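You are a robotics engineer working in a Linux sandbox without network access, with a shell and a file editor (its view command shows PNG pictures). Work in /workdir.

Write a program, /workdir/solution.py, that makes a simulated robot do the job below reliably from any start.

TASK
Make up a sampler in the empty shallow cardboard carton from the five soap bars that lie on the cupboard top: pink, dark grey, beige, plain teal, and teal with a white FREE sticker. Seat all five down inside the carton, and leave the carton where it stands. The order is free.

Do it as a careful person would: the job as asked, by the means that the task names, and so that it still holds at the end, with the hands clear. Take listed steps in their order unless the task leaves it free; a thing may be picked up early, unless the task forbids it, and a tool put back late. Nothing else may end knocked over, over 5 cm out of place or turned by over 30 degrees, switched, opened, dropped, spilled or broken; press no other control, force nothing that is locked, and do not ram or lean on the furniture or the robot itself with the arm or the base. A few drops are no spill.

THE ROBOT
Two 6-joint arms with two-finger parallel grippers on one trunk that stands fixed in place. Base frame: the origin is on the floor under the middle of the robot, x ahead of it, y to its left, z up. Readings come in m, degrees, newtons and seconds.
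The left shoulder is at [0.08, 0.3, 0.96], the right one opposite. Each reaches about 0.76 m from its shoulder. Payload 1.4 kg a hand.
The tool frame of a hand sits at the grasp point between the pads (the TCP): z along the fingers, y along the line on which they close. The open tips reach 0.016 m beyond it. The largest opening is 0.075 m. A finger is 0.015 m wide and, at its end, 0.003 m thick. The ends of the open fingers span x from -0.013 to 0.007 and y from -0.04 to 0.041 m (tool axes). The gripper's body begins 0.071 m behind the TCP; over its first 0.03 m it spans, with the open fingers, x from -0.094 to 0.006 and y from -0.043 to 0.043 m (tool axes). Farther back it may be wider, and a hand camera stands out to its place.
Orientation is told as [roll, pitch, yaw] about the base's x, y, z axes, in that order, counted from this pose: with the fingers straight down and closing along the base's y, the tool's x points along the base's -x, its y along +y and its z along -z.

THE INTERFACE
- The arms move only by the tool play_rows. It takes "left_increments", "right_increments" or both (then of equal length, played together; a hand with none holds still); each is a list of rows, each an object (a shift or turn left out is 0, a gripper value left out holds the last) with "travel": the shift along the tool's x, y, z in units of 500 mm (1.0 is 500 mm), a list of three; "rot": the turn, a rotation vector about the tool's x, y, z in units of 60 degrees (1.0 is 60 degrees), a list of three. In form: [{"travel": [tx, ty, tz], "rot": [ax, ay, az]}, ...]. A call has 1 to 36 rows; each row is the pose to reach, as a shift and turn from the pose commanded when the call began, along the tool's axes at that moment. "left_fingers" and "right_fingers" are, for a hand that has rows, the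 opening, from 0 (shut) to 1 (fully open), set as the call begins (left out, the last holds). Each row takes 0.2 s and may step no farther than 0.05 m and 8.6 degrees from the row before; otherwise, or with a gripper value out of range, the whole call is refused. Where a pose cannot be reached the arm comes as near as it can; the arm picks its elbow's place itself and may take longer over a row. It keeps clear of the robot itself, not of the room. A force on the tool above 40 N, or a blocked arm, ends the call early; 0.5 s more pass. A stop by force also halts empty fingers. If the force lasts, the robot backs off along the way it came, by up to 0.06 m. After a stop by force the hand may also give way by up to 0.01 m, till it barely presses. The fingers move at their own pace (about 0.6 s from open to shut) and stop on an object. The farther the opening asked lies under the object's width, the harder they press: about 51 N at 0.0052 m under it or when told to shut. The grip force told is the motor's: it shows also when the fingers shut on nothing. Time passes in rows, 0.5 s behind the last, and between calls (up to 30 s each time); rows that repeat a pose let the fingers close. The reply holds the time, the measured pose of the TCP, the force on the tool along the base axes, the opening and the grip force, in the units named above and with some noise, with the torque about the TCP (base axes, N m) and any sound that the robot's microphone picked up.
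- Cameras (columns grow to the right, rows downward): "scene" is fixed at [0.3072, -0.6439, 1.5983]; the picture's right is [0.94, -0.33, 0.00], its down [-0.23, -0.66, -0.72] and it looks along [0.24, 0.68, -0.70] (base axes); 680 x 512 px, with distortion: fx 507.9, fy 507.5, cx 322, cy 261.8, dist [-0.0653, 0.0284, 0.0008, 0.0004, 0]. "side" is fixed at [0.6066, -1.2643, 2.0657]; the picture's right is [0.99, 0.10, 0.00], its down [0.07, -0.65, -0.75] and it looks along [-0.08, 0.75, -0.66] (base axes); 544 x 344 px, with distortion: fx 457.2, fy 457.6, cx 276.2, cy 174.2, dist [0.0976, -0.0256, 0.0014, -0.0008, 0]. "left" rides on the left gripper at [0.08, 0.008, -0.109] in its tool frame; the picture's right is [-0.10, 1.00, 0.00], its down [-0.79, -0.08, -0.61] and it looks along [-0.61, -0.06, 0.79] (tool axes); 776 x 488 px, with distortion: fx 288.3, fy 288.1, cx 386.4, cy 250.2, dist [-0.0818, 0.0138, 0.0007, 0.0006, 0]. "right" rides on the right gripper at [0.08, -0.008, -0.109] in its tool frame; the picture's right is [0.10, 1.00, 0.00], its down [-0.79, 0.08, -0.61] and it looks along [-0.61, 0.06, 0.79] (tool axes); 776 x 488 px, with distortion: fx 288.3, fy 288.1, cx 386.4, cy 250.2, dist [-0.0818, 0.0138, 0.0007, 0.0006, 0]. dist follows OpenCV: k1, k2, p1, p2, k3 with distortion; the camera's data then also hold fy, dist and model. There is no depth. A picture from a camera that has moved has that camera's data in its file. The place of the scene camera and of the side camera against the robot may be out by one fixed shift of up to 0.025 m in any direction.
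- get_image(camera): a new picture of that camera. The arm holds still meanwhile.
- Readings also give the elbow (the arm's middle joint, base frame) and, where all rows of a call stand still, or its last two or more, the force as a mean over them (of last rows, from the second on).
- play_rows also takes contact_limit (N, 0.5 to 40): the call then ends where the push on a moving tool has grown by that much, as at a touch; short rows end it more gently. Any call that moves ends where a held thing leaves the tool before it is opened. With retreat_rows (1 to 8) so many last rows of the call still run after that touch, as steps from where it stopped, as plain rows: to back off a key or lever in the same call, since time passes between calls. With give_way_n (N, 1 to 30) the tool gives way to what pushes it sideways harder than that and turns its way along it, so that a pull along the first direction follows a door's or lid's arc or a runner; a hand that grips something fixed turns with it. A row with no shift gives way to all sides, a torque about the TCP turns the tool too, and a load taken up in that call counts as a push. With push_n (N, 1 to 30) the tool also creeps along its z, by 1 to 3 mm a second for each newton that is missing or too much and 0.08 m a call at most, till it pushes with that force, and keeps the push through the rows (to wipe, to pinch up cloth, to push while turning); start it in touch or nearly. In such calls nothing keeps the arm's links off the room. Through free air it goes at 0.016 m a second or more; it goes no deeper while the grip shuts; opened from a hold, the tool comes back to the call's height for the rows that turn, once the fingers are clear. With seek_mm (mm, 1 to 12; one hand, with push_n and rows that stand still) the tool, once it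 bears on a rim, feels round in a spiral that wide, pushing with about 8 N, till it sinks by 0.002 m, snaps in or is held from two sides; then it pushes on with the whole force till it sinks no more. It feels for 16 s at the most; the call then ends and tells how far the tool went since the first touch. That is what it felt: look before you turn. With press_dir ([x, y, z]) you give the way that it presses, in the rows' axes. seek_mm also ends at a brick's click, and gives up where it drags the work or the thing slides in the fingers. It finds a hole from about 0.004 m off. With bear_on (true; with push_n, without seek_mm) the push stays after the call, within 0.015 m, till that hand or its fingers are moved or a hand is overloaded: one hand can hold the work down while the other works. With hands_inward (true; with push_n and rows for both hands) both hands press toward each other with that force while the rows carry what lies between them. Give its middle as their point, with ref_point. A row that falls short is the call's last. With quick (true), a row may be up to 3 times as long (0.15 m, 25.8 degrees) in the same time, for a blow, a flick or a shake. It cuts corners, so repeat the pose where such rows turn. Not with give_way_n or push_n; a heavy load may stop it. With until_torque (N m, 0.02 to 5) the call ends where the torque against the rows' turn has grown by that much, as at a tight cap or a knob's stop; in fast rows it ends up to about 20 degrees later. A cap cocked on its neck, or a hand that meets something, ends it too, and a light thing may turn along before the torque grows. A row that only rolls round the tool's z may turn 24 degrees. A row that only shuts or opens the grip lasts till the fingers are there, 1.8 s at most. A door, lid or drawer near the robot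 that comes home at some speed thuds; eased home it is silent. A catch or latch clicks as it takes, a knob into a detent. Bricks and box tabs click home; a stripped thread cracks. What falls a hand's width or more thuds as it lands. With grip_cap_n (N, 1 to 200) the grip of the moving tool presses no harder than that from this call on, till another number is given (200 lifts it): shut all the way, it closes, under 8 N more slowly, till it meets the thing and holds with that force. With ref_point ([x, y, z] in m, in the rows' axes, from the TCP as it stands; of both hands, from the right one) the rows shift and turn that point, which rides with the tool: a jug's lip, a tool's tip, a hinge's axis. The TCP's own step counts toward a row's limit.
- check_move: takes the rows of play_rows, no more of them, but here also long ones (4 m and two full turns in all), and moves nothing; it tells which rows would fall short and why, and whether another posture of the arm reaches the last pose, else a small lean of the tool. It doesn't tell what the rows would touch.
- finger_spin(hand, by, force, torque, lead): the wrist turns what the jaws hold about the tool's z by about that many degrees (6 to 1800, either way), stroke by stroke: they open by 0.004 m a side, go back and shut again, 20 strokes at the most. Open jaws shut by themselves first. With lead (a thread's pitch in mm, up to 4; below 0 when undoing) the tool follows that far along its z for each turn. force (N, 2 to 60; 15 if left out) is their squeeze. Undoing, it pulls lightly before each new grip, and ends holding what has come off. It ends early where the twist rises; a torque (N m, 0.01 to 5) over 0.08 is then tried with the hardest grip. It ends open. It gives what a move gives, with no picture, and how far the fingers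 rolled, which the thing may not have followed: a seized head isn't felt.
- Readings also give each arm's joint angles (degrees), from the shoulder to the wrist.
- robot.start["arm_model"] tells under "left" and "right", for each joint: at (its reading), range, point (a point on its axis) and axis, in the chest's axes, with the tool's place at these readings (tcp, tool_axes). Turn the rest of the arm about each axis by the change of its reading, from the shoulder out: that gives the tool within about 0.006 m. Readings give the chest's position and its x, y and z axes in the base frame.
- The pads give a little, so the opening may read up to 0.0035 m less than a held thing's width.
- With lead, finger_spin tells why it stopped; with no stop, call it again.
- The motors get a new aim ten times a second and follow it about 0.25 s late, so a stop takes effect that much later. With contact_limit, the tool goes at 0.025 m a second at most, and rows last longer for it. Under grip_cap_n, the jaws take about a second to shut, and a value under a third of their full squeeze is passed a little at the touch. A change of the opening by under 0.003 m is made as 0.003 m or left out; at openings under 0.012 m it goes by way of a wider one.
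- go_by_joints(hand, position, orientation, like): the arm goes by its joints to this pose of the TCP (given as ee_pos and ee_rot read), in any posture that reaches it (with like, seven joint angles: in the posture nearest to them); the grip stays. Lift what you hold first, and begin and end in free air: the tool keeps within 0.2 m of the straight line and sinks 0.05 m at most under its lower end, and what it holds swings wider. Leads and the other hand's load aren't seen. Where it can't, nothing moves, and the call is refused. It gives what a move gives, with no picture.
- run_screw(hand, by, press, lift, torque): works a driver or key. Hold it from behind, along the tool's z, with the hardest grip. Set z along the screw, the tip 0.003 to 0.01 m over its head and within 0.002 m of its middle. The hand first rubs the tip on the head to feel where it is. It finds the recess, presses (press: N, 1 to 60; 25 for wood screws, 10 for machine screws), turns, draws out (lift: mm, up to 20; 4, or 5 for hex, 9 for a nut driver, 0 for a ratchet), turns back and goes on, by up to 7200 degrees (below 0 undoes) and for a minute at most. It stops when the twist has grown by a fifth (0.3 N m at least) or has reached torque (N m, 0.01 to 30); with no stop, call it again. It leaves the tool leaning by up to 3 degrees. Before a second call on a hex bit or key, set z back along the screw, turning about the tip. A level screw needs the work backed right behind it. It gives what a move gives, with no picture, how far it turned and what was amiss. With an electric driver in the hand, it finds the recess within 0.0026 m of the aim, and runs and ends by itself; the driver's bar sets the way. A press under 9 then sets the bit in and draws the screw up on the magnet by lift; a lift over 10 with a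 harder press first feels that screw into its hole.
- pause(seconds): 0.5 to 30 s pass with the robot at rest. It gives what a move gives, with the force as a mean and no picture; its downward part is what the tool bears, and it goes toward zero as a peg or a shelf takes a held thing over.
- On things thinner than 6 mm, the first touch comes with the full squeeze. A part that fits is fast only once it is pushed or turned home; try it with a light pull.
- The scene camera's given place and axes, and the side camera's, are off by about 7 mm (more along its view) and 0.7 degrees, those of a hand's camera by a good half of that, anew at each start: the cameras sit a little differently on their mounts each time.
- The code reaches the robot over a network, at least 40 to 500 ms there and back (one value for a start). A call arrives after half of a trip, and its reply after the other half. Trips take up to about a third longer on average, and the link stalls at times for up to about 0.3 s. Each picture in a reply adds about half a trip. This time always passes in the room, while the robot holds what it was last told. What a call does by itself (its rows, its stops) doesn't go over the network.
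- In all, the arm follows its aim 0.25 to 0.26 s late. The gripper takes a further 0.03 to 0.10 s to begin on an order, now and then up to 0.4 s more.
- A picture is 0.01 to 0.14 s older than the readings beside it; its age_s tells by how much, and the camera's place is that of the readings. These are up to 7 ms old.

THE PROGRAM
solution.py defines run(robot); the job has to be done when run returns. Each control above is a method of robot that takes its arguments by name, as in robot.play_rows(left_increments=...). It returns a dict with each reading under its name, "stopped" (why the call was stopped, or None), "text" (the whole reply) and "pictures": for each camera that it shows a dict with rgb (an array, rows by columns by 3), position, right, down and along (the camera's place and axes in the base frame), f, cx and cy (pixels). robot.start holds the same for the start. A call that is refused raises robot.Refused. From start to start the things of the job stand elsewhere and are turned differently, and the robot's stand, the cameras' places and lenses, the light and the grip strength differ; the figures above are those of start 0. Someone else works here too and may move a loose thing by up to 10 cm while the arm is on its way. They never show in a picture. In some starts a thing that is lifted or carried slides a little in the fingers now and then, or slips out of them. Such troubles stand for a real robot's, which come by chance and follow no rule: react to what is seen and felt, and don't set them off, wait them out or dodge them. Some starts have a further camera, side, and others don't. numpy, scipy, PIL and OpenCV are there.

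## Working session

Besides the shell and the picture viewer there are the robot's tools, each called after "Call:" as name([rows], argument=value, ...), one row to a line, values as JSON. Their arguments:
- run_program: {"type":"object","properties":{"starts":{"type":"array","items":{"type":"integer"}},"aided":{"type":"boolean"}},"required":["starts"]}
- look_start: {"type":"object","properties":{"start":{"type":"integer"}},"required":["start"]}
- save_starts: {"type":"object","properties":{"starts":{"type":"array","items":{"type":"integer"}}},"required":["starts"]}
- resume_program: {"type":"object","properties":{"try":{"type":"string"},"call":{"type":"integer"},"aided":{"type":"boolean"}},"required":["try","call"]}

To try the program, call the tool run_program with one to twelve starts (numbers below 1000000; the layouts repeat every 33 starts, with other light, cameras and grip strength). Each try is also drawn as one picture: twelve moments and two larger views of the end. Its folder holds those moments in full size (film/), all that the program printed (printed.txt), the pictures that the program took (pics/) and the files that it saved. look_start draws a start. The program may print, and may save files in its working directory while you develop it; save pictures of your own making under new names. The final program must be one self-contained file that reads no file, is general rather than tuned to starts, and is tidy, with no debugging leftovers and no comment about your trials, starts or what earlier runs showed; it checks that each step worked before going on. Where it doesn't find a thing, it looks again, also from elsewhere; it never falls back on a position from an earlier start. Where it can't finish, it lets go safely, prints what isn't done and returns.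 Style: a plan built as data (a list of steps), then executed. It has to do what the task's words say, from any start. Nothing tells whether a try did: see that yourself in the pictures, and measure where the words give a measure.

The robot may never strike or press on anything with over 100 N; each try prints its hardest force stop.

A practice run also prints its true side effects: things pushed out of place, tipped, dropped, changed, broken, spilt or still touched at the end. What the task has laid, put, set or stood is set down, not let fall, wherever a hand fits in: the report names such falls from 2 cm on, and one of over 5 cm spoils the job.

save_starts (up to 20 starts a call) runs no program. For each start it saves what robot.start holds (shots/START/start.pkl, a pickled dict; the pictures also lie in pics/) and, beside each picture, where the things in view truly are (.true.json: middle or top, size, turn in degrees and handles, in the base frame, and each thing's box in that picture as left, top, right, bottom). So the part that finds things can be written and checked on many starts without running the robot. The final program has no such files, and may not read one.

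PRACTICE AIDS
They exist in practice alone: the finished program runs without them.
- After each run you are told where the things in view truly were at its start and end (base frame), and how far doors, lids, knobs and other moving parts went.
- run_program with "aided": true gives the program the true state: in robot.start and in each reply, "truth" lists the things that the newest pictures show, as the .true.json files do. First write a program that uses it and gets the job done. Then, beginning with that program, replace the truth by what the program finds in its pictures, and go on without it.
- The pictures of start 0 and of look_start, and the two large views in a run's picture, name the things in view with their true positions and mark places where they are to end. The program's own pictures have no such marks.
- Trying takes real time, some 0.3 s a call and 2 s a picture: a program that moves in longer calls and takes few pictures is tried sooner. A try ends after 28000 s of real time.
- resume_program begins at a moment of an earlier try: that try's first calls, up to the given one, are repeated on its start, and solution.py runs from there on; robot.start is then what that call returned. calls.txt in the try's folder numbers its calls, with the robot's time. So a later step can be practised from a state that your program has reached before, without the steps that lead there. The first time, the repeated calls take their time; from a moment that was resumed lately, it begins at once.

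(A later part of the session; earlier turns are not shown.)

Call:
run_program(starts=[4026,4028,4029,4031,4032,4034,4035,4037,4038,4040,4041], aided=false)

```text
start 4026: the program ran to its end; ended at 973 s after 477 calls; force stops 0; side effects: none; picture: runs/043_start4026/film.png
truly, at the start (base frame, m): soap bar middle [0.476, 0.223, 0.87], turned 94.0 degrees; soap carton middle [0.67, 0.019, 0.891], turned 8.0 degrees; soap bar middle [0.494, -0.327, 0.87], turned -94.0 degrees; soap bar middle [0.586, 0.347, 0.87], turned 12.0 degrees; soap bar middle [0.726, 0.278, 0.87], turned -88.0 degrees; stickered soap bar middle [0.606, -0.298, 0.87], turned 69.0 degrees; right cupboard door middle [0.431, -0.424, 0.67], turned to 0.0 degrees (shut 0.0, open 108.0); left cupboard door middle [0.431, 0.124, 0.67], turned to 0.0 degrees (shut 0.0, open 108.0); kitchen scale tare button middle [0.514, -0.565, 0.879], slid to -0.0 (shut 0.0, open 0.002); kitchen scale middle [0.6, -0.51, 0.869], turned -90.0 degrees; rubber stamp middle [0.802, -0.35, 0.899], turned -90.0 degrees
truly, at the end (base frame, m): soap bar middle [0.753, 0.038, 0.874], turned 99.0 degrees; soap carton middle [0.671, 0.019, 0.891], turned 8.0 degrees; soap bar middle [0.625, 0.004, 0.874], turned -82.0 degrees; soap bar middle [0.692, 0.021, 0.874], turned -83.0 degrees; soap bar middle [0.62, 0.019, 0.895], turned -80.0 degrees; stickered soap bar middle [0.683, 0.015, 0.895], turned -81.0 degrees; kitchen scale tare button middle [0.514, -0.565, 0.879], slid to -0.0 (shut 0.0, open 0.002); kitchen scale middle [0.6, -0.51, 0.869], turned -90.0 degrees
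truly, parts that move: right cupboard door turns from 0 (shut) to 108 (open) degrees: 0 at the start, 0 to 0 on the way, 0 at the end; left cupboard door turns from 0 (shut) to 108 (open) degrees: 0 at the start, 0 to 0 on the way, 0 at the end; kitchen scale tare button slides from 0 (shut) to 2 (open) mm: -0 at the start, -0 to -0 on the way, -0 at the end
Planning anew: the pink bar has moved.
Planning anew: the right arm was stopped: stopped in row 6 (right hand): the held thing left the tool; the commanded pose is now the measured one.
All five bars are seated in the carton.

start 4028: the program ran to its end; ended at 380 s after 198 calls; force stops 0; side effects: none; picture: runs/043_start4028/film.png
truly, at the start (base frame, m): soap bar middle [0.443, 0.165, 0.87], turned 160.0 degrees; soap carton middle [0.45, -0.04, 0.891], turned -90.0 degrees; soap bar middle [0.485, -0.386, 0.87], turned -95.0 degrees; soap bar middle [0.438, 0.267, 0.87], turned 3.0 degrees; soap bar middle [0.672, 0.14, 0.87], turned 59.0 degrees; stickered soap bar middle [0.389, -0.237, 0.87], turned 166.0 degrees; right cupboard door middle [0.331, -0.474, 0.67], turned to 0.0 degrees (shut 0.0, open 108.0); left cupboard door middle [0.331, 0.074, 0.67], turned to 0.0 degrees (shut 0.0, open 108.0); kitchen scale middle [0.5, -0.56, 0.869], turned -90.0 degrees; kitchen scale tare button middle [0.414, -0.615, 0.879], slid to -0.0 (shut 0.0, open 0.002); rubber stamp middle [0.702, -0.4, 0.899], turned -90.0 degrees
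truly, at the end (base frame, m): soap bar middle [0.459, -0.042, 0.874], turned 180.0 degrees; soap carton middle [0.45, -0.04, 0.891], turned -90.0 degrees; soap bar middle [0.452, -0.121, 0.874], turned 0.0 degrees; soap bar middle [0.455, 0.041, 0.874], turned 0.0 degrees; soap bar middle [0.448, 0.022, 0.895], turned 15.0 degrees; stickered soap bar middle [0.45, -0.092, 0.895], turned 104.0 degrees; kitchen scale tare button middle [0.414, -0.615, 0.879], slid to -0.0 (shut 0.0, open 0.002); kitchen scale middle [0.5, -0.56, 0.869], turned -90.0 degrees; right cupboard door middle [0.331, -0.474, 0.67], turned to 0.0 degrees (shut 0.0, open 108.0)
truly, parts that move: right cupboard door turns from 0 (shut) to 108 (open) degrees: 0 at the start, 0 to 0 on the way, 0 at the end; left cupboard door turns from 0 (shut) to 108 (open) degrees: 0 at the start, 0 to 0 on the way, 0 at the end; kitchen scale tare button slides from 0 (shut) to 2 (open) mm: -0 at the start, -0 to -0 on the way, -0 at the end
All five bars are seated in the carton.

start 4029: the program ran to its end; ended at 546 s after 254 calls; force stops 0; side effects: none; picture: runs/043_start4029/film.png
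truly, at the start (base frame, m): soap bar middle [0.529, 0.178, 0.87], turned -31.0 degrees; soap carton middle [0.623, -0.024, 0.891], turned 10.0 degrees; soap bar middle [0.447, -0.351, 0.87], turned -107.0 degrees; soap bar middle [0.545, 0.29, 0.87], turned 5.0 degrees; soap bar middle [0.66, 0.196, 0.87], turned -78.0 degrees; stickered soap bar middle [0.439, -0.224, 0.87], turned -173.0 degrees; right cupboard door middle [0.381, -0.474, 0.67], turned to 0.0 degrees (shut 0.0, open 108.0); left cupboard door middle [0.381, 0.074, 0.67], turned to 0.0 degrees (shut 0.0, open 108.0); kitchen scale tare button middle [0.464, -0.615, 0.879], slid to -0.0 (shut 0.0, open 0.002); kitchen scale middle [0.55, -0.56, 0.869], turned -90.0 degrees
truly, at the end (base frame, m): soap bar middle [0.706, -0.01, 0.874], turned -86.0 degrees; soap carton middle [0.622, -0.025, 0.891], turned 10.0 degrees; soap bar middle [0.572, -0.041, 0.874], turned -81.0 degrees; soap bar middle [0.64, -0.031, 0.874], turned -81.0 degrees; soap bar middle [0.569, -0.025, 0.895], turned -20.0 degrees; stickered soap bar middle [0.679, -0.013, 0.895], turned -109.0 degrees; kitchen scale tare button middle [0.464, -0.615, 0.879], slid to -0.0 (shut 0.0, open 0.002); kitchen scale middle [0.55, -0.56, 0.869], turned -90.0 degrees; right cupboard door middle [0.381, -0.474, 0.67], turned to 0.0 degrees (shut 0.0, open 108.0)
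truly, parts that move: right cupboard door turns from 0 (shut) to 108 (open) degrees: 0 at the start, 0 to 0 on the way, 0 at the end; left cupboard door turns from 0 (shut) to 108 (open) degrees: 0 at the start, 0 to 0 on the way, 0 at the end; kitchen scale tare button slides from 0 (shut) to 2 (open) mm: -0 at the start, -0 to -0 on the way, -0 at the end
All five bars are seated in the carton.

start 4031: the program ran to its end; ended at 492 s after 248 calls; force stops 0; side effects: none; picture: runs/043_start4031/film.png
truly, at the start (base frame, m): soap bar middle [0.522, 0.295, 0.87], turned -82.0 degrees; soap carton middle [0.615, 0.079, 0.891], turned -93.0 degrees; soap bar middle [0.518, -0.272, 0.87], turned -63.0 degrees; soap bar middle [0.515, 0.411, 0.87], turned -14.0 degrees; soap bar middle [0.688, 0.297, 0.87], turned 87.0 degrees; stickered soap bar middle [0.53, -0.15, 0.87], turned 0.0 degrees; right cupboard door middle [0.431, -0.374, 0.67], turned to 0.0 degrees (shut 0.0, open 108.0); kitchen scale tare button middle [0.514, -0.515, 0.879], slid to -0.0 (shut 0.0, open 0.002); kitchen scale middle [0.6, -0.46, 0.869], turned -90.0 degrees; rubber stamp middle [0.802, -0.3, 0.899], turned -90.0 degrees
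truly, at the end (base frame, m): soap bar middle [0.619, 0.162, 0.874], turned -2.0 degrees; soap carton middle [0.615, 0.079, 0.891], turned -93.0 degrees; soap bar middle [0.614, 0.017, 0.895], turned 12.0 degrees; soap bar middle [0.606, -0.001, 0.874], turned -3.0 degrees; soap bar middle [0.619, 0.139, 0.895], turned -168.0 degrees; stickered soap bar middle [0.626, 0.084, 0.874], turned -4.0 degrees; kitchen scale tare button middle [0.514, -0.515, 0.879], slid to -0.0 (shut 0.0, open 0.002); kitchen scale middle [0.6, -0.46, 0.869], turned -90.0 degrees
truly, parts that move: right cupboard door turns from 0 (shut) to 108 (open) degrees: 0 at the start, 0 to 0 on the way, 0 at the end; kitchen scale tare button slides from 0 (shut) to 2 (open) mm: -0 at the start, -0 to -0 on the way, -0 at the end; left cupboard door turns from 0 (shut) to 108 (open) degrees: 0 at the start, 0 to 0 on the way, 0 at the end
Planning anew: the right arm was stopped: stopped in row 7 (right hand): the held thing left the tool; the commanded pose is now the measured one.
All five bars are seated in the carton.

start 4032: the program ran to its end; ended at 433 s after 222 calls; force stops 0; side effects: none; picture: runs/043_start4032/film.png
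truly, at the start (base frame, m): soap bar middle [0.45, 0.247, 0.87], turned 88.0 degrees; soap carton middle [0.575, 0.009, 0.891], turned 7.0 degrees; soap bar middle [0.591, -0.351, 0.87], turned -144.0 degrees; soap bar middle [0.451, 0.367, 0.87], turned 6.0 degrees; soap bar middle [0.692, 0.307, 0.87], turned 44.0 degrees; stickered soap bar middle [0.463, -0.206, 0.87], turned 89.0 degrees; right cupboard door middle [0.381, -0.424, 0.67], turned to 0.0 degrees (shut 0.0, open 108.0); kitchen scale middle [0.55, -0.51, 0.869], turned -90.0 degrees; kitchen scale tare button middle [0.464, -0.565, 0.879], slid to -0.0 (shut 0.0, open 0.002); left cupboard door middle [0.381, 0.124, 0.67], turned to 0.0 degrees (shut 0.0, open 108.0); rubber stamp middle [0.752, -0.35, 0.899], turned -90.0 degrees
truly, at the end (base frame, m): soap bar middle [0.497, 0.005, 0.874], turned 97.0 degrees; soap carton middle [0.575, 0.009, 0.891], turned 7.0 degrees; soap bar middle [0.524, -0.013, 0.895], turned -173.0 degrees; soap bar middle [0.646, 0.015, 0.874], turned -86.0 degrees; soap bar middle [0.623, 0.011, 0.895], turned -68.0 degrees; stickered soap bar middle [0.575, 0.015, 0.874], turned 96.0 degrees; kitchen scale tare button middle [0.464, -0.565, 0.879], slid to -0.0 (shut 0.0, open 0.002); kitchen scale middle [0.55, -0.51, 0.869], turned -90.0 degrees; right cupboard door middle [0.381, -0.424, 0.67], turned to 0.0 degrees (shut 0.0, open 108.0)
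truly, parts that move: right cupboard door turns from 0 (shut) to 108 (open) degrees: 0 at the start, 0 to 0 on the way, 0 at the end; kitchen scale tare button slides from 0 (shut) to 2 (open) mm: -0 at the start, -0 to -0 on the way, -0 at the end; left cupboard door turns from 0 (shut) to 108 (open) degrees: 0 at the start, 0 to 0 on the way, 0 at the end
All five bars are seated in the carton.

start 4034: the program ran to its end; ended at 406 s after 191 calls; force stops 0; side effects: none; picture: runs/043_start4034/film.png
truly, at the start (base frame, m): soap bar middle [0.497, 0.145, 0.87], turned -5.0 degrees; soap carton middle [0.5, -0.04, 0.891], turned -90.0 degrees; soap bar middle [0.459, -0.397, 0.87], turned 38.0 degrees; soap bar middle [0.446, 0.28, 0.87], turned -19.0 degrees; soap bar middle [0.657, 0.07, 0.87], turned 124.0 degrees; stickered soap bar middle [0.508, -0.25, 0.87], turned 72.0 degrees; right cupboard door middle [0.381, -0.474, 0.67], turned to 0.0 degrees (shut 0.0, open 108.0); kitchen scale middle [0.55, -0.56, 0.869], turned -90.0 degrees; kitchen scale tare button middle [0.464, -0.615, 0.879], slid to -0.0 (shut 0.0, open 0.002); left cupboard door middle [0.381, 0.074, 0.67], turned to 0.0 degrees (shut 0.0, open 108.0); rubber stamp middle [0.752, -0.4, 0.899], turned -90.0 degrees
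truly, at the end (base frame, m): soap bar middle [0.51, 0.016, 0.895], turned 1.0 degrees; soap carton middle [0.5, -0.04, 0.891], turned -90.0 degrees; soap bar middle [0.509, -0.115, 0.874], turned 0.0 degrees; soap bar middle [0.494, -0.035, 0.874], turned 0.0 degrees; soap bar middle [0.508, -0.088, 0.895], turned -180.0 degrees; stickered soap bar middle [0.509, 0.044, 0.874], turned -1.0 degrees; kitchen scale tare button middle [0.464, -0.615, 0.879], slid to -0.0 (shut 0.0, open 0.002); kitchen scale middle [0.55, -0.56, 0.869], turned -90.0 degrees; right cupboard door middle [0.381, -0.474, 0.67], turned to 0.0 degrees (shut 0.0, open 108.0)
truly, parts that move: right cupboard door turns from 0 (shut) to 108 (open) degrees: 0 at the start, 0 to 0 on the way, 0 at the end; kitchen scale tare button slides from 0 (shut) to 2 (open) mm: -0 at the start, -0 to -0 on the way, -0 at the end; left cupboard door turns from 0 (shut) to 108 (open) degrees: 0 at the start, 0 to 0 on the way, 0 at the end
All five bars are seated in the carton.

start 4035: the program ran to its end; ended at 415 s after 210 calls; force stops 0; side effects: none; picture: runs/043_start4035/film.png
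truly, at the start (base frame, m): soap bar middle [0.47, 0.17, 0.87], turned 0.0 degrees; soap carton middle [0.573, -0.05, 0.891], turned 38.0 degrees; soap bar middle [0.52, -0.386, 0.87], turned -24.0 degrees; soap bar middle [0.466, 0.281, 0.87], turned -76.0 degrees; soap bar middle [0.689, 0.24, 0.87], turned -67.0 degrees; stickered soap bar middle [0.499, -0.267, 0.87], turned 176.0 degrees; right cupboard door middle [0.381, -0.474, 0.67], turned to 0.0 degrees (shut 0.0, open 108.0); kitchen scale middle [0.55, -0.56, 0.869], turned -90.0 degrees; left cupboard door middle [0.381, 0.074, 0.67], turned to 0.0 degrees (shut 0.0, open 108.0); kitchen scale tare button middle [0.464, -0.615, 0.879], slid to -0.0 (shut 0.0, open 0.002); rubber stamp middle [0.752, -0.4, 0.899], turned -90.0 degrees
truly, at the end (base frame, m): soap bar middle [0.516, -0.097, 0.874], turned -67.0 degrees; soap carton middle [0.573, -0.05, 0.891], turned 38.0 degrees; soap bar middle [0.592, -0.044, 0.874], turned -52.0 degrees; soap bar middle [0.646, -0.003, 0.874], turned -51.0 degrees; soap bar middle [0.521, -0.091, 0.895], turned -52.0 degrees; stickered soap bar middle [0.628, -0.028, 0.895], turned -143.0 degrees; kitchen scale tare button middle [0.464, -0.615, 0.879], slid to -0.0 (shut 0.0, open 0.002); kitchen scale middle [0.55, -0.56, 0.869], turned -90.0 degrees; right cupboard door middle [0.381, -0.474, 0.67], turned to 0.0 degrees (shut 0.0, open 108.0)
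truly, parts that move: right cupboard door turns from 0 (shut) to 108 (open) degrees: 0 at the start, 0 to 0 on the way, 0 at the end; left cupboard door turns from 0 (shut) to 108 (open) degrees: 0 at the start, 0 to 0 on the way, 0 at the end; kitchen scale tare button slides from 0 (shut) to 2 (open) mm: -0 at the start, -0 to -0 on the way, -0 at the end
All five bars are seated in the carton.

start 4037: the program ran to its end; ended at 380 s after 199 calls; force stops 0; side effects: none; picture: runs/043_start4037/film.png
truly, at the start (base frame, m): soap bar middle [0.457, 0.222, 0.87], turned -37.0 degrees; soap carton middle [0.536, 0.031, 0.891], turned 179.0 degrees; soap bar middle [0.53, -0.332, 0.87], turned 130.0 degrees; soap bar middle [0.454, 0.37, 0.87], turned -177.0 degrees; soap bar middle [0.74, 0.231, 0.87], turned 25.0 degrees; stickered soap bar middle [0.441, -0.192, 0.87], turned -144.0 degrees; right cupboard door middle [0.381, -0.424, 0.67], turned to 0.0 degrees (shut 0.0, open 108.0); kitchen scale middle [0.55, -0.51, 0.869], turned -90.0 degrees; kitchen scale tare button middle [0.464, -0.565, 0.879], slid to -0.0 (shut 0.0, open 0.002); left cupboard door middle [0.381, 0.124, 0.67], turned to 0.0 degrees (shut 0.0, open 108.0); rubber stamp middle [0.752, -0.35, 0.899], turned -90.0 degrees
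truly, at the end (base frame, m): soap bar middle [0.543, 0.03, 0.874], turned -90.0 degrees; soap carton middle [0.536, 0.031, 0.891], turned 179.0 degrees; soap bar middle [0.594, 0.015, 0.895], turned 179.0 degrees; soap bar middle [0.62, 0.031, 0.874], turned 90.0 degrees; soap bar middle [0.488, 0.026, 0.895], turned -90.0 degrees; stickered soap bar middle [0.459, 0.026, 0.874], turned -90.0 degrees; kitchen scale tare button middle [0.464, -0.565, 0.879], slid to -0.0 (shut 0.0, open 0.002); kitchen scale middle [0.55, -0.51, 0.869], turned -90.0 degrees; right cupboard door middle [0.381, -0.424, 0.67], turned to 0.0 degrees (shut 0.0, open 108.0)
truly, parts that move: right cupboard door turns from 0 (shut) to 108 (open) degrees: 0 at the start, 0 to 0 on the way, 0 at the end; kitchen scale tare button slides from 0 (shut) to 2 (open) mm: -0 at the start, -0 to -0 on the way, -0 at the end; left cupboard door turns from 0 (shut) to 108 (open) degrees: 0 at the start, 0 to 0 on the way, 0 at the end
All five bars are seated in the carton.

start 4038: the program ran to its end; ended at 353 s after 186 calls; force stops 0; side effects: none; picture: runs/043_start4038/film.png
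truly, at the start (base frame, m): soap bar middle [0.439, 0.201, 0.87], turned 162.0 degrees; soap carton middle [0.564, 0.012, 0.891], turned 169.0 degrees; soap bar middle [0.546, -0.308, 0.87], turned 100.0 degrees; soap bar middle [0.456, 0.338, 0.87], turned 56.0 degrees; soap bar middle [0.63, 0.202, 0.87], turned -50.0 degrees; stickered soap bar middle [0.457, -0.184, 0.87], turned -172.0 degrees; right cupboard door middle [0.381, -0.424, 0.67], turned to 0.0 degrees (shut 0.0, open 108.0); kitchen scale middle [0.55, -0.51, 0.869], turned -90.0 degrees; kitchen scale tare button middle [0.464, -0.565, 0.879], slid to -0.0 (shut 0.0, open 0.002); left cupboard door middle [0.381, 0.124, 0.67], turned to 0.0 degrees (shut 0.0, open 108.0); rubber stamp middle [0.752, -0.35, 0.899], turned -90.0 degrees
truly, at the end (base frame, m): soap bar middle [0.574, 0.017, 0.874], turned 80.0 degrees; soap carton middle [0.564, 0.012, 0.891], turned 169.0 degrees; soap bar middle [0.487, 0.036, 0.874], turned -101.0 degrees; soap bar middle [0.513, 0.025, 0.895], turned -86.0 degrees; soap bar middle [0.623, 0.015, 0.895], turned -11.0 degrees; stickered soap bar middle [0.649, 0.006, 0.874], turned -102.0 degrees; kitchen scale tare button middle [0.464, -0.565, 0.879], slid to -0.0 (shut 0.0, open 0.002); kitchen scale middle [0.55, -0.51, 0.869], turned -90.0 degrees; right cupboard door middle [0.381, -0.424, 0.67], turned to 0.0 degrees (shut 0.0, open 108.0)
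truly, parts that move: right cupboard door turns from 0 (shut) to 108 (open) degrees: 0 at the start, 0 to 0 on the way, 0 at the end; kitchen scale tare button slides from 0 (shut) to 2 (open) mm: -0 at the start, -0 to -0 on the way, -0 at the end; left cupboard door turns from 0 (shut) to 108 (open) degrees: 0 at the start, 0 to 0 on the way, 0 at the end
All five bars are seated in the carton.

start 4040: the program ran to its end; ended at 412 s after 211 calls; force stops 0; side effects: none; picture: runs/043_start4040/film.png
truly, at the start (base frame, m): soap bar middle [0.536, 0.222, 0.87], turned 71.0 degrees; soap carton middle [0.5, 0.01, 0.891], turned -90.0 degrees; soap bar middle [0.521, -0.318, 0.87], turned 4.0 degrees; soap bar middle [0.557, 0.343, 0.87], turned 179.0 degrees; soap bar middle [0.665, 0.165, 0.87], turned 84.0 degrees; stickered soap bar middle [0.468, -0.211, 0.87], turned -154.0 degrees; right cupboard door middle [0.381, -0.424, 0.67], turned to 0.0 degrees (shut 0.0, open 108.0); kitchen scale middle [0.55, -0.51, 0.869], turned -90.0 degrees; left cupboard door middle [0.381, 0.124, 0.67], turned to 0.0 degrees (shut 0.0, open 108.0); rubber stamp middle [0.752, -0.35, 0.899], turned -90.0 degrees
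truly, at the end (base frame, m): soap bar middle [0.509, -0.076, 0.874], turned -1.0 degrees; soap carton middle [0.5, 0.01, 0.891], turned -90.0 degrees; soap bar middle [0.51, 0.005, 0.874], turned 0.0 degrees; soap bar middle [0.492, 0.085, 0.874], turned -180.0 degrees; soap bar middle [0.499, 0.058, 0.895], turned 90.0 degrees; stickered soap bar middle [0.504, -0.05, 0.895], turned -166.0 degrees; kitchen scale tare button middle [0.464, -0.565, 0.879], slid to -0.0 (shut 0.0, open 0.002); kitchen scale middle [0.55, -0.51, 0.869], turned -90.0 degrees; right cupboard door middle [0.381, -0.424, 0.67], turned to 0.0 degrees (shut 0.0, open 108.0)
truly, parts that move: right cupboard door turns from 0 (shut) to 108 (open) degrees: 0 at the start, 0 to 0 on the way, 0 at the end; left cupboard door turns from 0 (shut) to 108 (open) degrees: 0 at the start, 0 to 0 on the way, 0 at the end; kitchen scale tare button slides from 0 (shut) to 2 (open) mm: -0 at the start, -0 to -0 on the way, -0 at the end
All five bars are seated in the carton.

start 4041: the program ran to its end; ended at 649 s after 271 calls; force stops 0; side effects: none; picture: runs/043_start4041/film.png
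truly, at the start (base frame, m): soap bar middle [0.527, 0.211, 0.87], turned -170.0 degrees; soap carton middle [0.563, 0.051, 0.891], turned -3.0 degrees; soap bar middle [0.464, -0.358, 0.87], turned -19.0 degrees; soap bar middle [0.49, 0.311, 0.87], turned 173.0 degrees; soap bar middle [0.671, 0.22, 0.87], turned -139.0 degrees; stickered soap bar middle [0.455, -0.181, 0.87], turned -171.0 degrees; right cupboard door middle [0.381, -0.424, 0.67], turned to 0.0 degrees (shut 0.0, open 108.0); left cupboard door middle [0.381, 0.124, 0.67], turned to 0.0 degrees (shut 0.0, open 108.0); kitchen scale tare button middle [0.464, -0.565, 0.879], slid to -0.0 (shut 0.0, open 0.002); kitchen scale middle [0.55, -0.51, 0.869], turned -90.0 degrees; rubber stamp middle [0.752, -0.35, 0.899], turned -90.0 degrees
truly, at the end (base frame, m): soap bar middle [0.578, 0.052, 0.874], turned 87.0 degrees; soap carton middle [0.564, 0.051, 0.891], turned -3.0 degrees; soap bar middle [0.494, 0.057, 0.874], turned 86.0 degrees; soap bar middle [0.655, 0.061, 0.874], turned 95.0 degrees; soap bar middle [0.5, 0.064, 0.895], turned 87.0 degrees; stickered soap bar middle [0.592, 0.05, 0.895], turned -109.0 degrees; kitchen scale tare button middle [0.464, -0.565, 0.879], slid to -0.0 (shut 0.0, open 0.002); kitchen scale middle [0.55, -0.51, 0.869], turned -90.0 degrees; right cupboard door middle [0.381, -0.424, 0.67], turned to 0.0 degrees (shut 0.0, open 108.0)
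truly, parts that move: right cupboard door turns from 0 (shut) to 108 (open) degrees: 0 at the start, 0 to 0 on the way, 0 at the end; left cupboard door turns from 0 (shut) to 108 (open) degrees: 0 at the start, 0 to 0 on the way, 0 at the end; kitchen scale tare button slides from 0 (shut) to 2 (open) mm: -0 at the start, -0 to -0 on the way, -0 at the end
All five bars are seated in the carton.
```

Call:
run_program(starts=[4043,4044,4046,4047,4049,4050,4052,4053,4055,4058], aided=false)

```text
start 4043: the program ran to its end; ended at 777 s after 418 calls; force stops 0; side effects: none; picture: runs/044_start4043/film.png
truly, at the start (base frame, m): soap bar middle [0.529, 0.18, 0.87], turned 4.0 degrees; soap carton middle [0.69, -0.073, 0.891], turned -20.0 degrees; soap bar middle [0.534, -0.373, 0.87], turned -133.0 degrees; soap bar middle [0.491, 0.311, 0.87], turned 29.0 degrees; soap bar middle [0.698, 0.254, 0.87], turned 136.0 degrees; stickered soap bar middle [0.534, -0.261, 0.87], turned -2.0 degrees; right cupboard door middle [0.431, -0.474, 0.67], turned to 0.0 degrees (shut 0.0, open 108.0); left cupboard door middle [0.431, 0.074, 0.67], turned to 0.0 degrees (shut 0.0, open 108.0); kitchen scale middle [0.6, -0.56, 0.869], turned -90.0 degrees; kitchen scale tare button middle [0.514, -0.615, 0.879], slid to -0.0 (shut 0.0, open 0.002); rubber stamp middle [0.802, -0.4, 0.899], turned -90.0 degrees
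truly, at the end (base frame, m): soap bar middle [0.636, -0.045, 0.874], turned 68.0 degrees; soap carton middle [0.69, -0.073, 0.891], turned -20.0 degrees; soap bar middle [0.768, -0.107, 0.874], turned -112.0 degrees; soap bar middle [0.718, -0.084, 0.895], turned 55.0 degrees; soap bar middle [0.643, -0.052, 0.895], turned -126.0 degrees; stickered soap bar middle [0.706, -0.079, 0.874], turned 62.0 degrees; kitchen scale tare button middle [0.514, -0.615, 0.879], slid to -0.0 (shut 0.0, open 0.002); kitchen scale middle [0.6, -0.56, 0.869], turned -90.0 degrees
truly, parts that move: right cupboard door turns from 0 (shut) to 108 (open) degrees: 0 at the start, 0 to 0 on the way, 0 at the end; left cupboard door turns from 0 (shut) to 108 (open) degrees: 0 at the start, 0 to 0 on the way, 0 at the end; kitchen scale tare button slides from 0 (shut) to 2 (open) mm: -0 at the start, -0 to -0 on the way, -0 at the end
Planning anew: the left arm was stopped: stopped in row 7 (left hand): the held thing left the tool; the commanded pose is now the measured one.
All five bars are seated in the carton.

start 4044: the program ran to its end; ended at 467 s after 219 calls; force stops 0; side effects: none; picture: runs/044_start4044/film.png
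truly, at the start (base frame, m): soap bar middle [0.47, 0.17, 0.87], turned 0.0 degrees; soap carton middle [0.514, -0.018, 0.891], turned -93.0 degrees; soap bar middle [0.516, -0.392, 0.87], turned 140.0 degrees; soap bar middle [0.447, 0.263, 0.87], turned 171.0 degrees; soap bar middle [0.673, 0.111, 0.87], turned -48.0 degrees; stickered soap bar middle [0.463, -0.242, 0.87], turned -115.0 degrees; right cupboard door middle [0.381, -0.474, 0.67], turned to 0.0 degrees (shut 0.0, open 108.0); kitchen scale middle [0.55, -0.56, 0.869], turned -90.0 degrees; left cupboard door middle [0.381, 0.074, 0.67], turned to 0.0 degrees (shut 0.0, open 108.0); rubber stamp middle [0.752, -0.4, 0.899], turned -90.0 degrees
truly, at the end (base frame, m): soap bar middle [0.511, -0.079, 0.895], turned -33.0 degrees; soap carton middle [0.514, -0.018, 0.891], turned -93.0 degrees; soap bar middle [0.52, -0.095, 0.874], turned 178.0 degrees; soap bar middle [0.523, -0.014, 0.874], turned 177.0 degrees; soap bar middle [0.524, 0.026, 0.895], turned -3.0 degrees; stickered soap bar middle [0.529, 0.066, 0.874], turned 177.0 degrees; kitchen scale tare button middle [0.464, -0.615, 0.879], slid to -0.0 (shut 0.0, open 0.002); kitchen scale middle [0.55, -0.56, 0.869], turned -90.0 degrees; right cupboard door middle [0.381, -0.474, 0.67], turned to 0.0 degrees (shut 0.0, open 108.0)
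truly, parts that move: right cupboard door turns from 0 (shut) to 108 (open) degrees: 0 at the start, 0 to 0 on the way, 0 at the end; left cupboard door turns from 0 (shut) to 108 (open) degrees: 0 at the start, 0 to 0 on the way, 0 at the end; kitchen scale tare button slides from 0 (shut) to 2 (open) mm: -0 at the start, -0 to -0 on the way, -0 at the end
Planning anew: the left arm was stopped: stopped in row 11 (left hand): the held thing left the tool; the commanded pose is now the measured one.
All five bars are seated in the carton.

start 4046: the program ran to its end; ended at 418 s after 200 calls; force stops 0; side effects: none; picture: runs/044_start4046/film.png
truly, at the start (base frame, m): soap bar middle [0.455, 0.172, 0.87], turned 166.0 degrees; soap carton middle [0.541, -0.032, 0.891], turned 43.0 degrees; soap bar middle [0.486, -0.336, 0.87], turned -167.0 degrees; soap bar middle [0.447, 0.303, 0.87], turned -36.0 degrees; soap bar middle [0.652, 0.203, 0.87], turned 105.0 degrees; stickered soap bar middle [0.48, -0.25, 0.87], turned 0.0 degrees; right cupboard door middle [0.381, -0.474, 0.67], turned to 0.0 degrees (shut 0.0, open 108.0); kitchen scale middle [0.55, -0.56, 0.869], turned -90.0 degrees; kitchen scale tare button middle [0.464, -0.615, 0.879], slid to -0.0 (shut 0.0, open 0.002); left cupboard door middle [0.381, 0.074, 0.67], turned to 0.0 degrees (shut 0.0, open 108.0); rubber stamp middle [0.752, -0.4, 0.899], turned -90.0 degrees
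truly, at the end (base frame, m): soap bar middle [0.486, -0.096, 0.874], turned 133.0 degrees; soap carton middle [0.541, -0.032, 0.891], turned 43.0 degrees; soap bar middle [0.547, -0.035, 0.874], turned 134.0 degrees; soap bar middle [0.609, 0.02, 0.874], turned -46.0 degrees; soap bar middle [0.49, -0.082, 0.895], turned 119.0 degrees; stickered soap bar middle [0.574, 0.0, 0.895], turned 28.0 degrees; kitchen scale tare button middle [0.464, -0.615, 0.879], slid to -0.0 (shut 0.0, open 0.002); kitchen scale middle [0.55, -0.56, 0.869], turned -90.0 degrees; right cupboard door middle [0.381, -0.474, 0.67], turned to 0.0 degrees (shut 0.0, open 108.0)
truly, parts that move: right cupboard door turns from 0 (shut) to 108 (open) degrees: 0 at the start, 0 to 0 on the way, 0 at the end; kitchen scale tare button slides from 0 (shut) to 2 (open) mm: -0 at the start, -0 to -0 on the way, -0 at the end; left cupboard door turns from 0 (shut) to 108 (open) degrees: 0 at the start, 0 to 0 on the way, 0 at the end
All five bars are seated in the carton.

start 4047: the program ran to its end; ended at 605 s after 292 calls; force stops 0; side effects: none; picture: runs/044_start4047/film.png
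truly, at the start (base frame, m): soap bar middle [0.542, 0.23, 0.87], turned -5.0 degrees; soap carton middle [0.651, 0.021, 0.891], turned -163.0 degrees; soap bar middle [0.495, -0.325, 0.87], turned 44.0 degrees; soap bar middle [0.51, 0.344, 0.87], turned -34.0 degrees; soap bar middle [0.737, 0.355, 0.87], turned 9.0 degrees; stickered soap bar middle [0.544, -0.186, 0.87], turned 20.0 degrees; right cupboard door middle [0.431, -0.424, 0.67], turned to 0.0 degrees (shut 0.0, open 108.0); left cupboard door middle [0.431, 0.124, 0.67], turned to 0.0 degrees (shut 0.0, open 108.0); kitchen scale tare button middle [0.514, -0.565, 0.879], slid to -0.0 (shut 0.0, open 0.002); kitchen scale middle [0.6, -0.51, 0.869], turned -90.0 degrees; rubber stamp middle [0.802, -0.35, 0.899], turned -90.0 degrees
truly, at the end (base frame, m): soap bar middle [0.729, 0.043, 0.874], turned -76.0 degrees; soap carton middle [0.651, 0.021, 0.891], turned -163.0 degrees; soap bar middle [0.603, -0.01, 0.895], turned 16.0 degrees; soap bar middle [0.663, 0.013, 0.874], turned -73.0 degrees; soap bar middle [0.586, -0.001, 0.874], turned -72.0 degrees; stickered soap bar middle [0.698, 0.033, 0.895], turned -58.0 degrees; kitchen scale tare button middle [0.514, -0.565, 0.879], slid to -0.0 (shut 0.0, open 0.002); kitchen scale middle [0.6, -0.51, 0.869], turned -90.0 degrees
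truly, parts that move: right cupboard door turns from 0 (shut) to 108 (open) degrees: 0 at the start, 0 to 0 on the way, 0 at the end; left cupboard door turns from 0 (shut) to 108 (open) degrees: 0 at the start, 0 to 0 on the way, 0 at the end; kitchen scale tare button slides from 0 (shut) to 2 (open) mm: -0 at the start, -0 to -0 on the way, -0 at the end
Planning anew: the right arm was stopped: stopped in row 7 (right hand): the held thing left the tool; the commanded pose is now the measured one.
All five bars are seated in the carton.

start 4049: the program ran to its end; ended at 407 s after 208 calls; force stops 0; side effects: none; picture: runs/044_start4049/film.png
truly, at the start (base frame, m): soap bar middle [0.386, 0.2, 0.87], turned 176.0 degrees; soap carton middle [0.522, -0.026, 0.891], turned -100.0 degrees; soap bar middle [0.544, -0.333, 0.87], turned -49.0 degrees; soap bar middle [0.549, 0.3, 0.87], turned -111.0 degrees; soap bar middle [0.666, 0.209, 0.87], turned -76.0 degrees; stickered soap bar middle [0.427, -0.252, 0.87], turned -83.0 degrees; right cupboard door middle [0.331, -0.424, 0.67], turned to 0.0 degrees (shut 0.0, open 108.0); kitchen scale tare button middle [0.414, -0.565, 0.879], slid to -0.0 (shut 0.0, open 0.002); left cupboard door middle [0.331, 0.124, 0.67], turned to 0.0 degrees (shut 0.0, open 108.0); kitchen scale middle [0.5, -0.51, 0.869], turned -90.0 degrees; rubber stamp middle [0.702, -0.35, 0.899], turned -90.0 degrees
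truly, at the end (base frame, m): soap bar middle [0.503, -0.108, 0.874], turned 169.0 degrees; soap carton middle [0.522, -0.026, 0.891], turned -100.0 degrees; soap bar middle [0.532, -0.027, 0.874], turned -10.0 degrees; soap bar middle [0.546, 0.055, 0.874], turned 170.0 degrees; soap bar middle [0.533, 0.024, 0.895], turned -85.0 degrees; stickered soap bar middle [0.513, -0.085, 0.895], turned 5.0 degrees; kitchen scale tare button middle [0.414, -0.565, 0.879], slid to -0.0 (shut 0.0, open 0.002); kitchen scale middle [0.5, -0.51, 0.869], turned -90.0 degrees; right cupboard door middle [0.331, -0.424, 0.67], turned to 0.0 degrees (shut 0.0, open 108.0)
truly, parts that move: right cupboard door turns from 0 (shut) to 108 (open) degrees: 0 at the start, 0 to 0 on the way, 0 at the end; kitchen scale tare button slides from 0 (shut) to 2 (open) mm: -0 at the start, -0 to -0 on the way, -0 at the end; left cupboard door turns from 0 (shut) to 108 (open) degrees: 0 at the start, 0 to 0 on the way, 0 at the end
All five bars are seated in the carton.

start 4050: the program ran to its end; ended at 447 s after 213 calls; force stops 0; side effects: none; picture: runs/044_start4050/film.png
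truly, at the start (base frame, m): soap bar middle [0.483, 0.167, 0.87], turned -96.0 degrees; soap carton middle [0.55, -0.04, 0.891], turned -90.0 degrees; soap bar middle [0.605, -0.419, 0.87], turned 175.0 degrees; soap bar middle [0.617, 0.286, 0.87], turned -142.0 degrees; soap bar middle [0.731, 0.118, 0.87], turned 47.0 degrees; stickered soap bar middle [0.538, -0.238, 0.87], turned 23.0 degrees; right cupboard door middle [0.431, -0.474, 0.67], turned to 0.0 degrees (shut 0.0, open 108.0); left cupboard door middle [0.431, 0.074, 0.67], turned to 0.0 degrees (shut 0.0, open 108.0); kitchen scale middle [0.6, -0.56, 0.869], turned -90.0 degrees; kitchen scale tare button middle [0.514, -0.615, 0.879], slid to -0.0 (shut 0.0, open 0.002); rubber stamp middle [0.802, -0.4, 0.899], turned -90.0 degrees
truly, at the end (base frame, m): soap bar middle [0.56, -0.041, 0.874], turned 0.0 degrees; soap carton middle [0.55, -0.04, 0.891], turned -90.0 degrees; soap bar middle [0.55, -0.1, 0.895], turned -165.0 degrees; soap bar middle [0.549, 0.044, 0.874], turned -180.0 degrees; soap bar middle [0.542, 0.005, 0.895], turned -90.0 degrees; stickered soap bar middle [0.543, -0.125, 0.874], turned 0.0 degrees; kitchen scale tare button middle [0.514, -0.615, 0.879], slid to -0.0 (shut 0.0, open 0.002); kitchen scale middle [0.6, -0.56, 0.869], turned -90.0 degrees
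truly, parts that move: right cupboard door turns from 0 (shut) to 108 (open) degrees: 0 at the start, 0 to 0 on the way, 0 at the end; left cupboard door turns from 0 (shut) to 108 (open) degrees: 0 at the start, 0 to 0 on the way, 0 at the end; kitchen scale tare button slides from 0 (shut) to 2 (open) mm: -0 at the start, -0 to -0 on the way, -0 at the end
All five bars are seated in the carton.

start 4052: the program ran to its end; ended at 513 s after 228 calls; force stops 0; side effects: none; picture: runs/044_start4052/film.png
truly, at the start (base frame, m): soap bar middle [0.606, 0.198, 0.87], turned 113.0 degrees; soap carton middle [0.562, 0.015, 0.891], turned 169.0 degrees; soap bar middle [0.598, -0.349, 0.87], turned -133.0 degrees; soap bar middle [0.465, 0.328, 0.87], turned -11.0 degrees; soap bar middle [0.666, 0.331, 0.87], turned -23.0 degrees; stickered soap bar middle [0.442, -0.296, 0.87], turned -58.0 degrees; right cupboard door middle [0.381, -0.424, 0.67], turned to 0.0 degrees (shut 0.0, open 108.0); left cupboard door middle [0.381, 0.124, 0.67], turned to 0.0 degrees (shut 0.0, open 108.0); kitchen scale tare button middle [0.464, -0.565, 0.879], slid to -0.0 (shut 0.0, open 0.002); kitchen scale middle [0.55, -0.51, 0.869], turned -90.0 degrees; rubber stamp middle [0.752, -0.35, 0.899], turned -90.0 degrees
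truly, at the end (base frame, m): soap bar middle [0.584, -0.001, 0.874], turned 80.0 degrees; soap carton middle [0.562, 0.015, 0.891], turned 168.0 degrees; soap bar middle [0.503, 0.031, 0.895], turned -117.0 degrees; soap bar middle [0.504, 0.02, 0.874], turned -102.0 degrees; soap bar middle [0.621, 0.021, 0.895], turned -11.0 degrees; stickered soap bar middle [0.65, 0.008, 0.874], turned 79.0 degrees; kitchen scale tare button middle [0.464, -0.565, 0.879], slid to -0.0 (shut 0.0, open 0.002); kitchen scale middle [0.55, -0.51, 0.869], turned -90.0 degrees; right cupboard door middle [0.381, -0.424, 0.67], turned to 0.0 degrees (shut 0.0, open 108.0)
truly, parts that move: right cupboard door turns from 0 (shut) to 108 (open) degrees: 0 at the start, 0 to 0 on the way, 0 at the end; left cupboard door turns from 0 (shut) to 108 (open) degrees: 0 at the start, 0 to 0 on the way, 0 at the end; kitchen scale tare button slides from 0 (shut) to 2 (open) mm: -0 at the start, -0 to -0 on the way, -0 at the end
Planning anew: the right arm was stopped: stopped in row 8 (right hand): the held thing left the tool; the commanded pose is now the measured one.
All five bars are seated in the carton.

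start 4053: the program ran to its end; ended at 557 s after 249 calls; force stops 0; side effects: none; picture: runs/044_start4053/film.png
truly, at the start (base frame, m): soap bar middle [0.582, 0.168, 0.87], turned 90.0 degrees; soap carton middle [0.537, -0.076, 0.891], turned 2.0 degrees; soap bar middle [0.623, -0.39, 0.87], turned 118.0 degrees; soap bar middle [0.503, 0.277, 0.87], turned 91.0 degrees; soap bar middle [0.672, 0.233, 0.87], turned 93.0 degrees; stickered soap bar middle [0.508, -0.248, 0.87], turned 142.0 degrees; right cupboard door middle [0.431, -0.474, 0.67], turned to 0.0 degrees (shut 0.0, open 108.0); left cupboard door middle [0.431, 0.074, 0.67], turned to 0.0 degrees (shut 0.0, open 108.0); kitchen scale middle [0.6, -0.56, 0.869], turned -90.0 degrees; kitchen scale tare button middle [0.514, -0.615, 0.879], slid to -0.0 (shut 0.0, open 0.002); rubber stamp middle [0.802, -0.4, 0.899], turned -90.0 degrees
truly, at the end (base frame, m): soap bar middle [0.556, -0.079, 0.895], turned 108.0 degrees; soap carton middle [0.537, -0.076, 0.891], turned 2.0 degrees; soap bar middle [0.548, -0.075, 0.874], turned -88.0 degrees; soap bar middle [0.465, -0.086, 0.874], turned 91.0 degrees; soap bar middle [0.473, -0.086, 0.895], turned 92.0 degrees; stickered soap bar middle [0.627, -0.07, 0.874], turned -89.0 degrees; kitchen scale tare button middle [0.514, -0.615, 0.879], slid to -0.0 (shut 0.0, open 0.002); kitchen scale middle [0.6, -0.56, 0.869], turned -90.0 degrees
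truly, parts that move: right cupboard door turns from 0 (shut) to 108 (open) degrees: 0 at the start, 0 to 0 on the way, 0 at the end; left cupboard door turns from 0 (shut) to 108 (open) degrees: 0 at the start, 0 to 0 on the way, 0 at the end; kitchen scale tare button slides from 0 (shut) to 2 (open) mm: -0 at the start, -0 to -0 on the way, -0 at the end
Planning anew: the left arm was stopped: stopped in row 1 (left hand): the held thing left the tool; the commanded pose is now the measured one.
All five bars are seated in the carton.

start 4055: the program ran to its end; ended at 510 s after 225 calls; force stops 0; side effects: none; picture: runs/044_start4055/film.png
truly, at the start (base frame, m): soap bar middle [0.502, 0.213, 0.87], turned -29.0 degrees; soap carton middle [0.55, 0.01, 0.891], turned -90.0 degrees; soap bar middle [0.558, -0.346, 0.87], turned -106.0 degrees; soap bar middle [0.494, 0.349, 0.87], turned -153.0 degrees; soap bar middle [0.713, 0.128, 0.87], turned 16.0 degrees; stickered soap bar middle [0.493, -0.182, 0.87], turned 9.0 degrees; right cupboard door middle [0.431, -0.424, 0.67], turned to 0.0 degrees (shut 0.0, open 108.0); left cupboard door middle [0.431, 0.124, 0.67], turned to 0.0 degrees (shut 0.0, open 108.0); kitchen scale tare button middle [0.514, -0.565, 0.879], slid to -0.0 (shut 0.0, open 0.002); kitchen scale middle [0.6, -0.51, 0.869], turned -90.0 degrees; rubber stamp middle [0.802, -0.35, 0.899], turned -90.0 degrees
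truly, at the end (base frame, m): soap bar middle [0.549, -0.076, 0.874], turned -1.0 degrees; soap carton middle [0.55, 0.01, 0.891], turned -90.0 degrees; soap bar middle [0.551, -0.036, 0.895], turned 180.0 degrees; soap bar middle [0.557, 0.091, 0.874], turned 180.0 degrees; soap bar middle [0.55, 0.053, 0.895], turned -15.0 degrees; stickered soap bar middle [0.559, 0.01, 0.874], turned -1.0 degrees; kitchen scale tare button middle [0.514, -0.565, 0.879], slid to -0.0 (shut 0.0, open 0.002); kitchen scale middle [0.6, -0.51, 0.869], turned -90.0 degrees; right cupboard door middle [0.431, -0.424, 0.67], turned to 0.0 degrees (shut 0.0, open 108.0)
truly, parts that move: right cupboard door turns from 0 (shut) to 108 (open) degrees: 0 at the start, 0 to 0 on the way, 0 at the end; left cupboard door turns from 0 (shut) to 108 (open) degrees: 0 at the start, 0 to 0 on the way, 0 at the end; kitchen scale tare button slides from 0 (shut) to 2 (open) mm: -0 at the start, -0 to -0 on the way, -0 at the end
All five bars are seated in the carton.

start 4058: the program ran to its end; ended at 333 s after 174 calls; force stops 0; side effects: none; picture: runs/044_start4058/film.png
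truly, at the start (base frame, m): soap bar middle [0.482, 0.215, 0.87], turned -155.0 degrees; soap carton middle [0.508, -0.01, 0.891], turned 74.0 degrees; soap bar middle [0.453, -0.304, 0.87], turned 99.0 degrees; soap bar middle [0.493, 0.323, 0.87], turned 176.0 degrees; soap bar middle [0.629, 0.26, 0.87], turned -63.0 degrees; stickered soap bar middle [0.48, -0.2, 0.87], turned 0.0 degrees; right cupboard door middle [0.381, -0.424, 0.67], turned to 0.0 degrees (shut 0.0, open 108.0); kitchen scale middle [0.55, -0.51, 0.869], turned -90.0 degrees; kitchen scale tare button middle [0.464, -0.565, 0.879], slid to -0.0 (shut 0.0, open 0.002); left cupboard door middle [0.381, 0.124, 0.67], turned to 0.0 degrees (shut 0.0, open 108.0); rubber stamp middle [0.752, -0.35, 0.899], turned -90.0 degrees
truly, at the end (base frame, m): soap bar middle [0.53, 0.069, 0.874], turned 164.0 degrees; soap carton middle [0.508, -0.01, 0.891], turned 74.0 degrees; soap bar middle [0.492, -0.093, 0.874], turned 164.0 degrees; soap bar middle [0.516, -0.014, 0.874], turned 164.0 degrees; soap bar middle [0.524, 0.044, 0.895], turned -91.0 degrees; stickered soap bar middle [0.492, -0.068, 0.895], turned 0.0 degrees; kitchen scale tare button middle [0.464, -0.565, 0.879], slid to -0.0 (shut 0.0, open 0.002); kitchen scale middle [0.55, -0.51, 0.869], turned -90.0 degrees; right cupboard door middle [0.381, -0.424, 0.67], turned to 0.0 degrees (shut 0.0, open 108.0)
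truly, parts that move: right cupboard door turns from 0 (shut) to 108 (open) degrees: 0 at the start, 0 to 0 on the way, 0 at the end; kitchen scale tare button slides from 0 (shut) to 2 (open) mm: -0 at the start, -0 to -0 on the way, -0 at the end; left cupboard door turns from 0 (shut) to 108 (open) degrees: 0 at the start, 0 to 0 on the way, 0 at the end
All five bars are seated in the carton.
```

```bash
cd /workdir/runs; n=0; k=0; for d in 042_* 043_* 044_*; do c=$(grep -c 'held thing left' $d/printed.txt); n=$((n+c)); [ $c -gt 0 ] && k=$((k+1)); cmp -s $d/solution.py ../solution.py || echo differs $d; done; echo "slips $n in $k tries of $(ls -d 042_* 043_* 044_* | wc -l)"; grep -L 'All five' 04[234]_*/printed.txt; grep -h 'Planning' 04[234]_*/printed.txt | grep -v 'held thing'; 
python3 - <<'E'
import numpy as np
# true end states of the last ten tries: carton, then bars (x, y, z, turn)
T={4043:[(.69,-.073,-20),(.636,-.045,.874,68),(.768,-.107,.874,-112),(.718,-.084,.895,55),(.643,-.052,.895,-126),(.706,-.079,.874,62)],
4044:[(.514,-.018,-93),(.511,-.079,.895,-33),(.52,-.095,.874,178),(.523,-.014,.874,177),(.524,.026,.895,-3),(.529,.066,.874,177)],
4046:[(.541,-.032,43),(.486,-.096,.874,133),(.547,-.035,.874,134),(.609,.02,.874,-46),(.49,-.082,.895,119),(.574,0,.895,28)],
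4047:[(.651,.021,-163),(.729,.043,.874,-76),(.603,-.01,.895,16),(.663,.013,.874,-73),(.586,-.001,.874,-72),(.698,.033,.895,-58)],
4049:[(.522,-.026,-100),(.503,-.108,.874,169),(.532,-.027,.874,-10),(.546,.055,.874,170),(.533,.024,.895,-85),(.513,-.085,.895,5)],
4050:[(.55,-.04,-90),(.56,-.041,.874,0),(.55,-.1,.895,-165),(.549,.044,.874,-180),(.542,.005,.895,-90),(.543,-.125,.874,0)],
4052:[(.562,.015,168),(.584,-.001,.874,80),(.503,.031,.895,-117),(.504,.02,.874,-102),(.621,.021,.895,-11),(.65,.008,.874,79)],
4053:[(.537,-.076,2),(.556,-.079,.895,108),(.548,-.075,.874,-88),(.465,-.086,.874,91),(.473,-.086,.895,92),(.627,-.07,.874,-89)],
4055:[(.55,.01,-90),(.549,-.076,.874,-1),(.551,-.036,.895,180),(.557,.091,.874,180),(.55,.053,.895,-15),(.559,.01,.874,-1)],
4058:[(.508,-.01,74),(.53,.069,.874,164),(.492,-.093,.874,164),(.516,-.014,.874,164),(.524,.044,.895,-91),(.492,-.068,.895,0)]}
R=lambda a:np.array([[np.cos(a),-np.sin(a)],[np.sin(a),np.cos(a)]])
C=np.array([(x,y) for x in(-.0575,.0575) for y in(-.0305,.0305)])
for s,(c,*bars) in T.items():
    m=min((np.array([.128,.076])-abs((C@R(np.radians(b[3])).T+b[:2]-np.array(c[:2]))@R(np.radians(c[2])))).min() for b in bars)
    print(s,'least room to a wall %.1f mm'%(1e3*m),'top below rim %.1f mm'%(1e3*(.92-max(b[2] for b in bars)-.0105)))
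E
```

```text
slips 15 in 13 tries of 33
Planning anew: the pink bar has moved.
4043 least room to a wall 8.7 mm top below rim 14.5 mm
4044 least room to a wall 7.9 mm top below rim 14.5 mm
4046 least room to a wall 9.2 mm top below rim 14.5 mm
4047 least room to a wall 7.3 mm top below rim 14.5 mm
4049 least room to a wall 8.5 mm top below rim 14.5 mm
4050 least room to a wall 8.5 mm top below rim 14.5 mm
4052 least room to a wall 6.4 mm top below rim 14.5 mm
4053 least room to a wall 6.3 mm top below rim 14.5 mm
4055 least room to a wall 9.0 mm top below rim 14.5 mm
4058 least room to a wall 8.2 mm top below rim 14.5 mm
```

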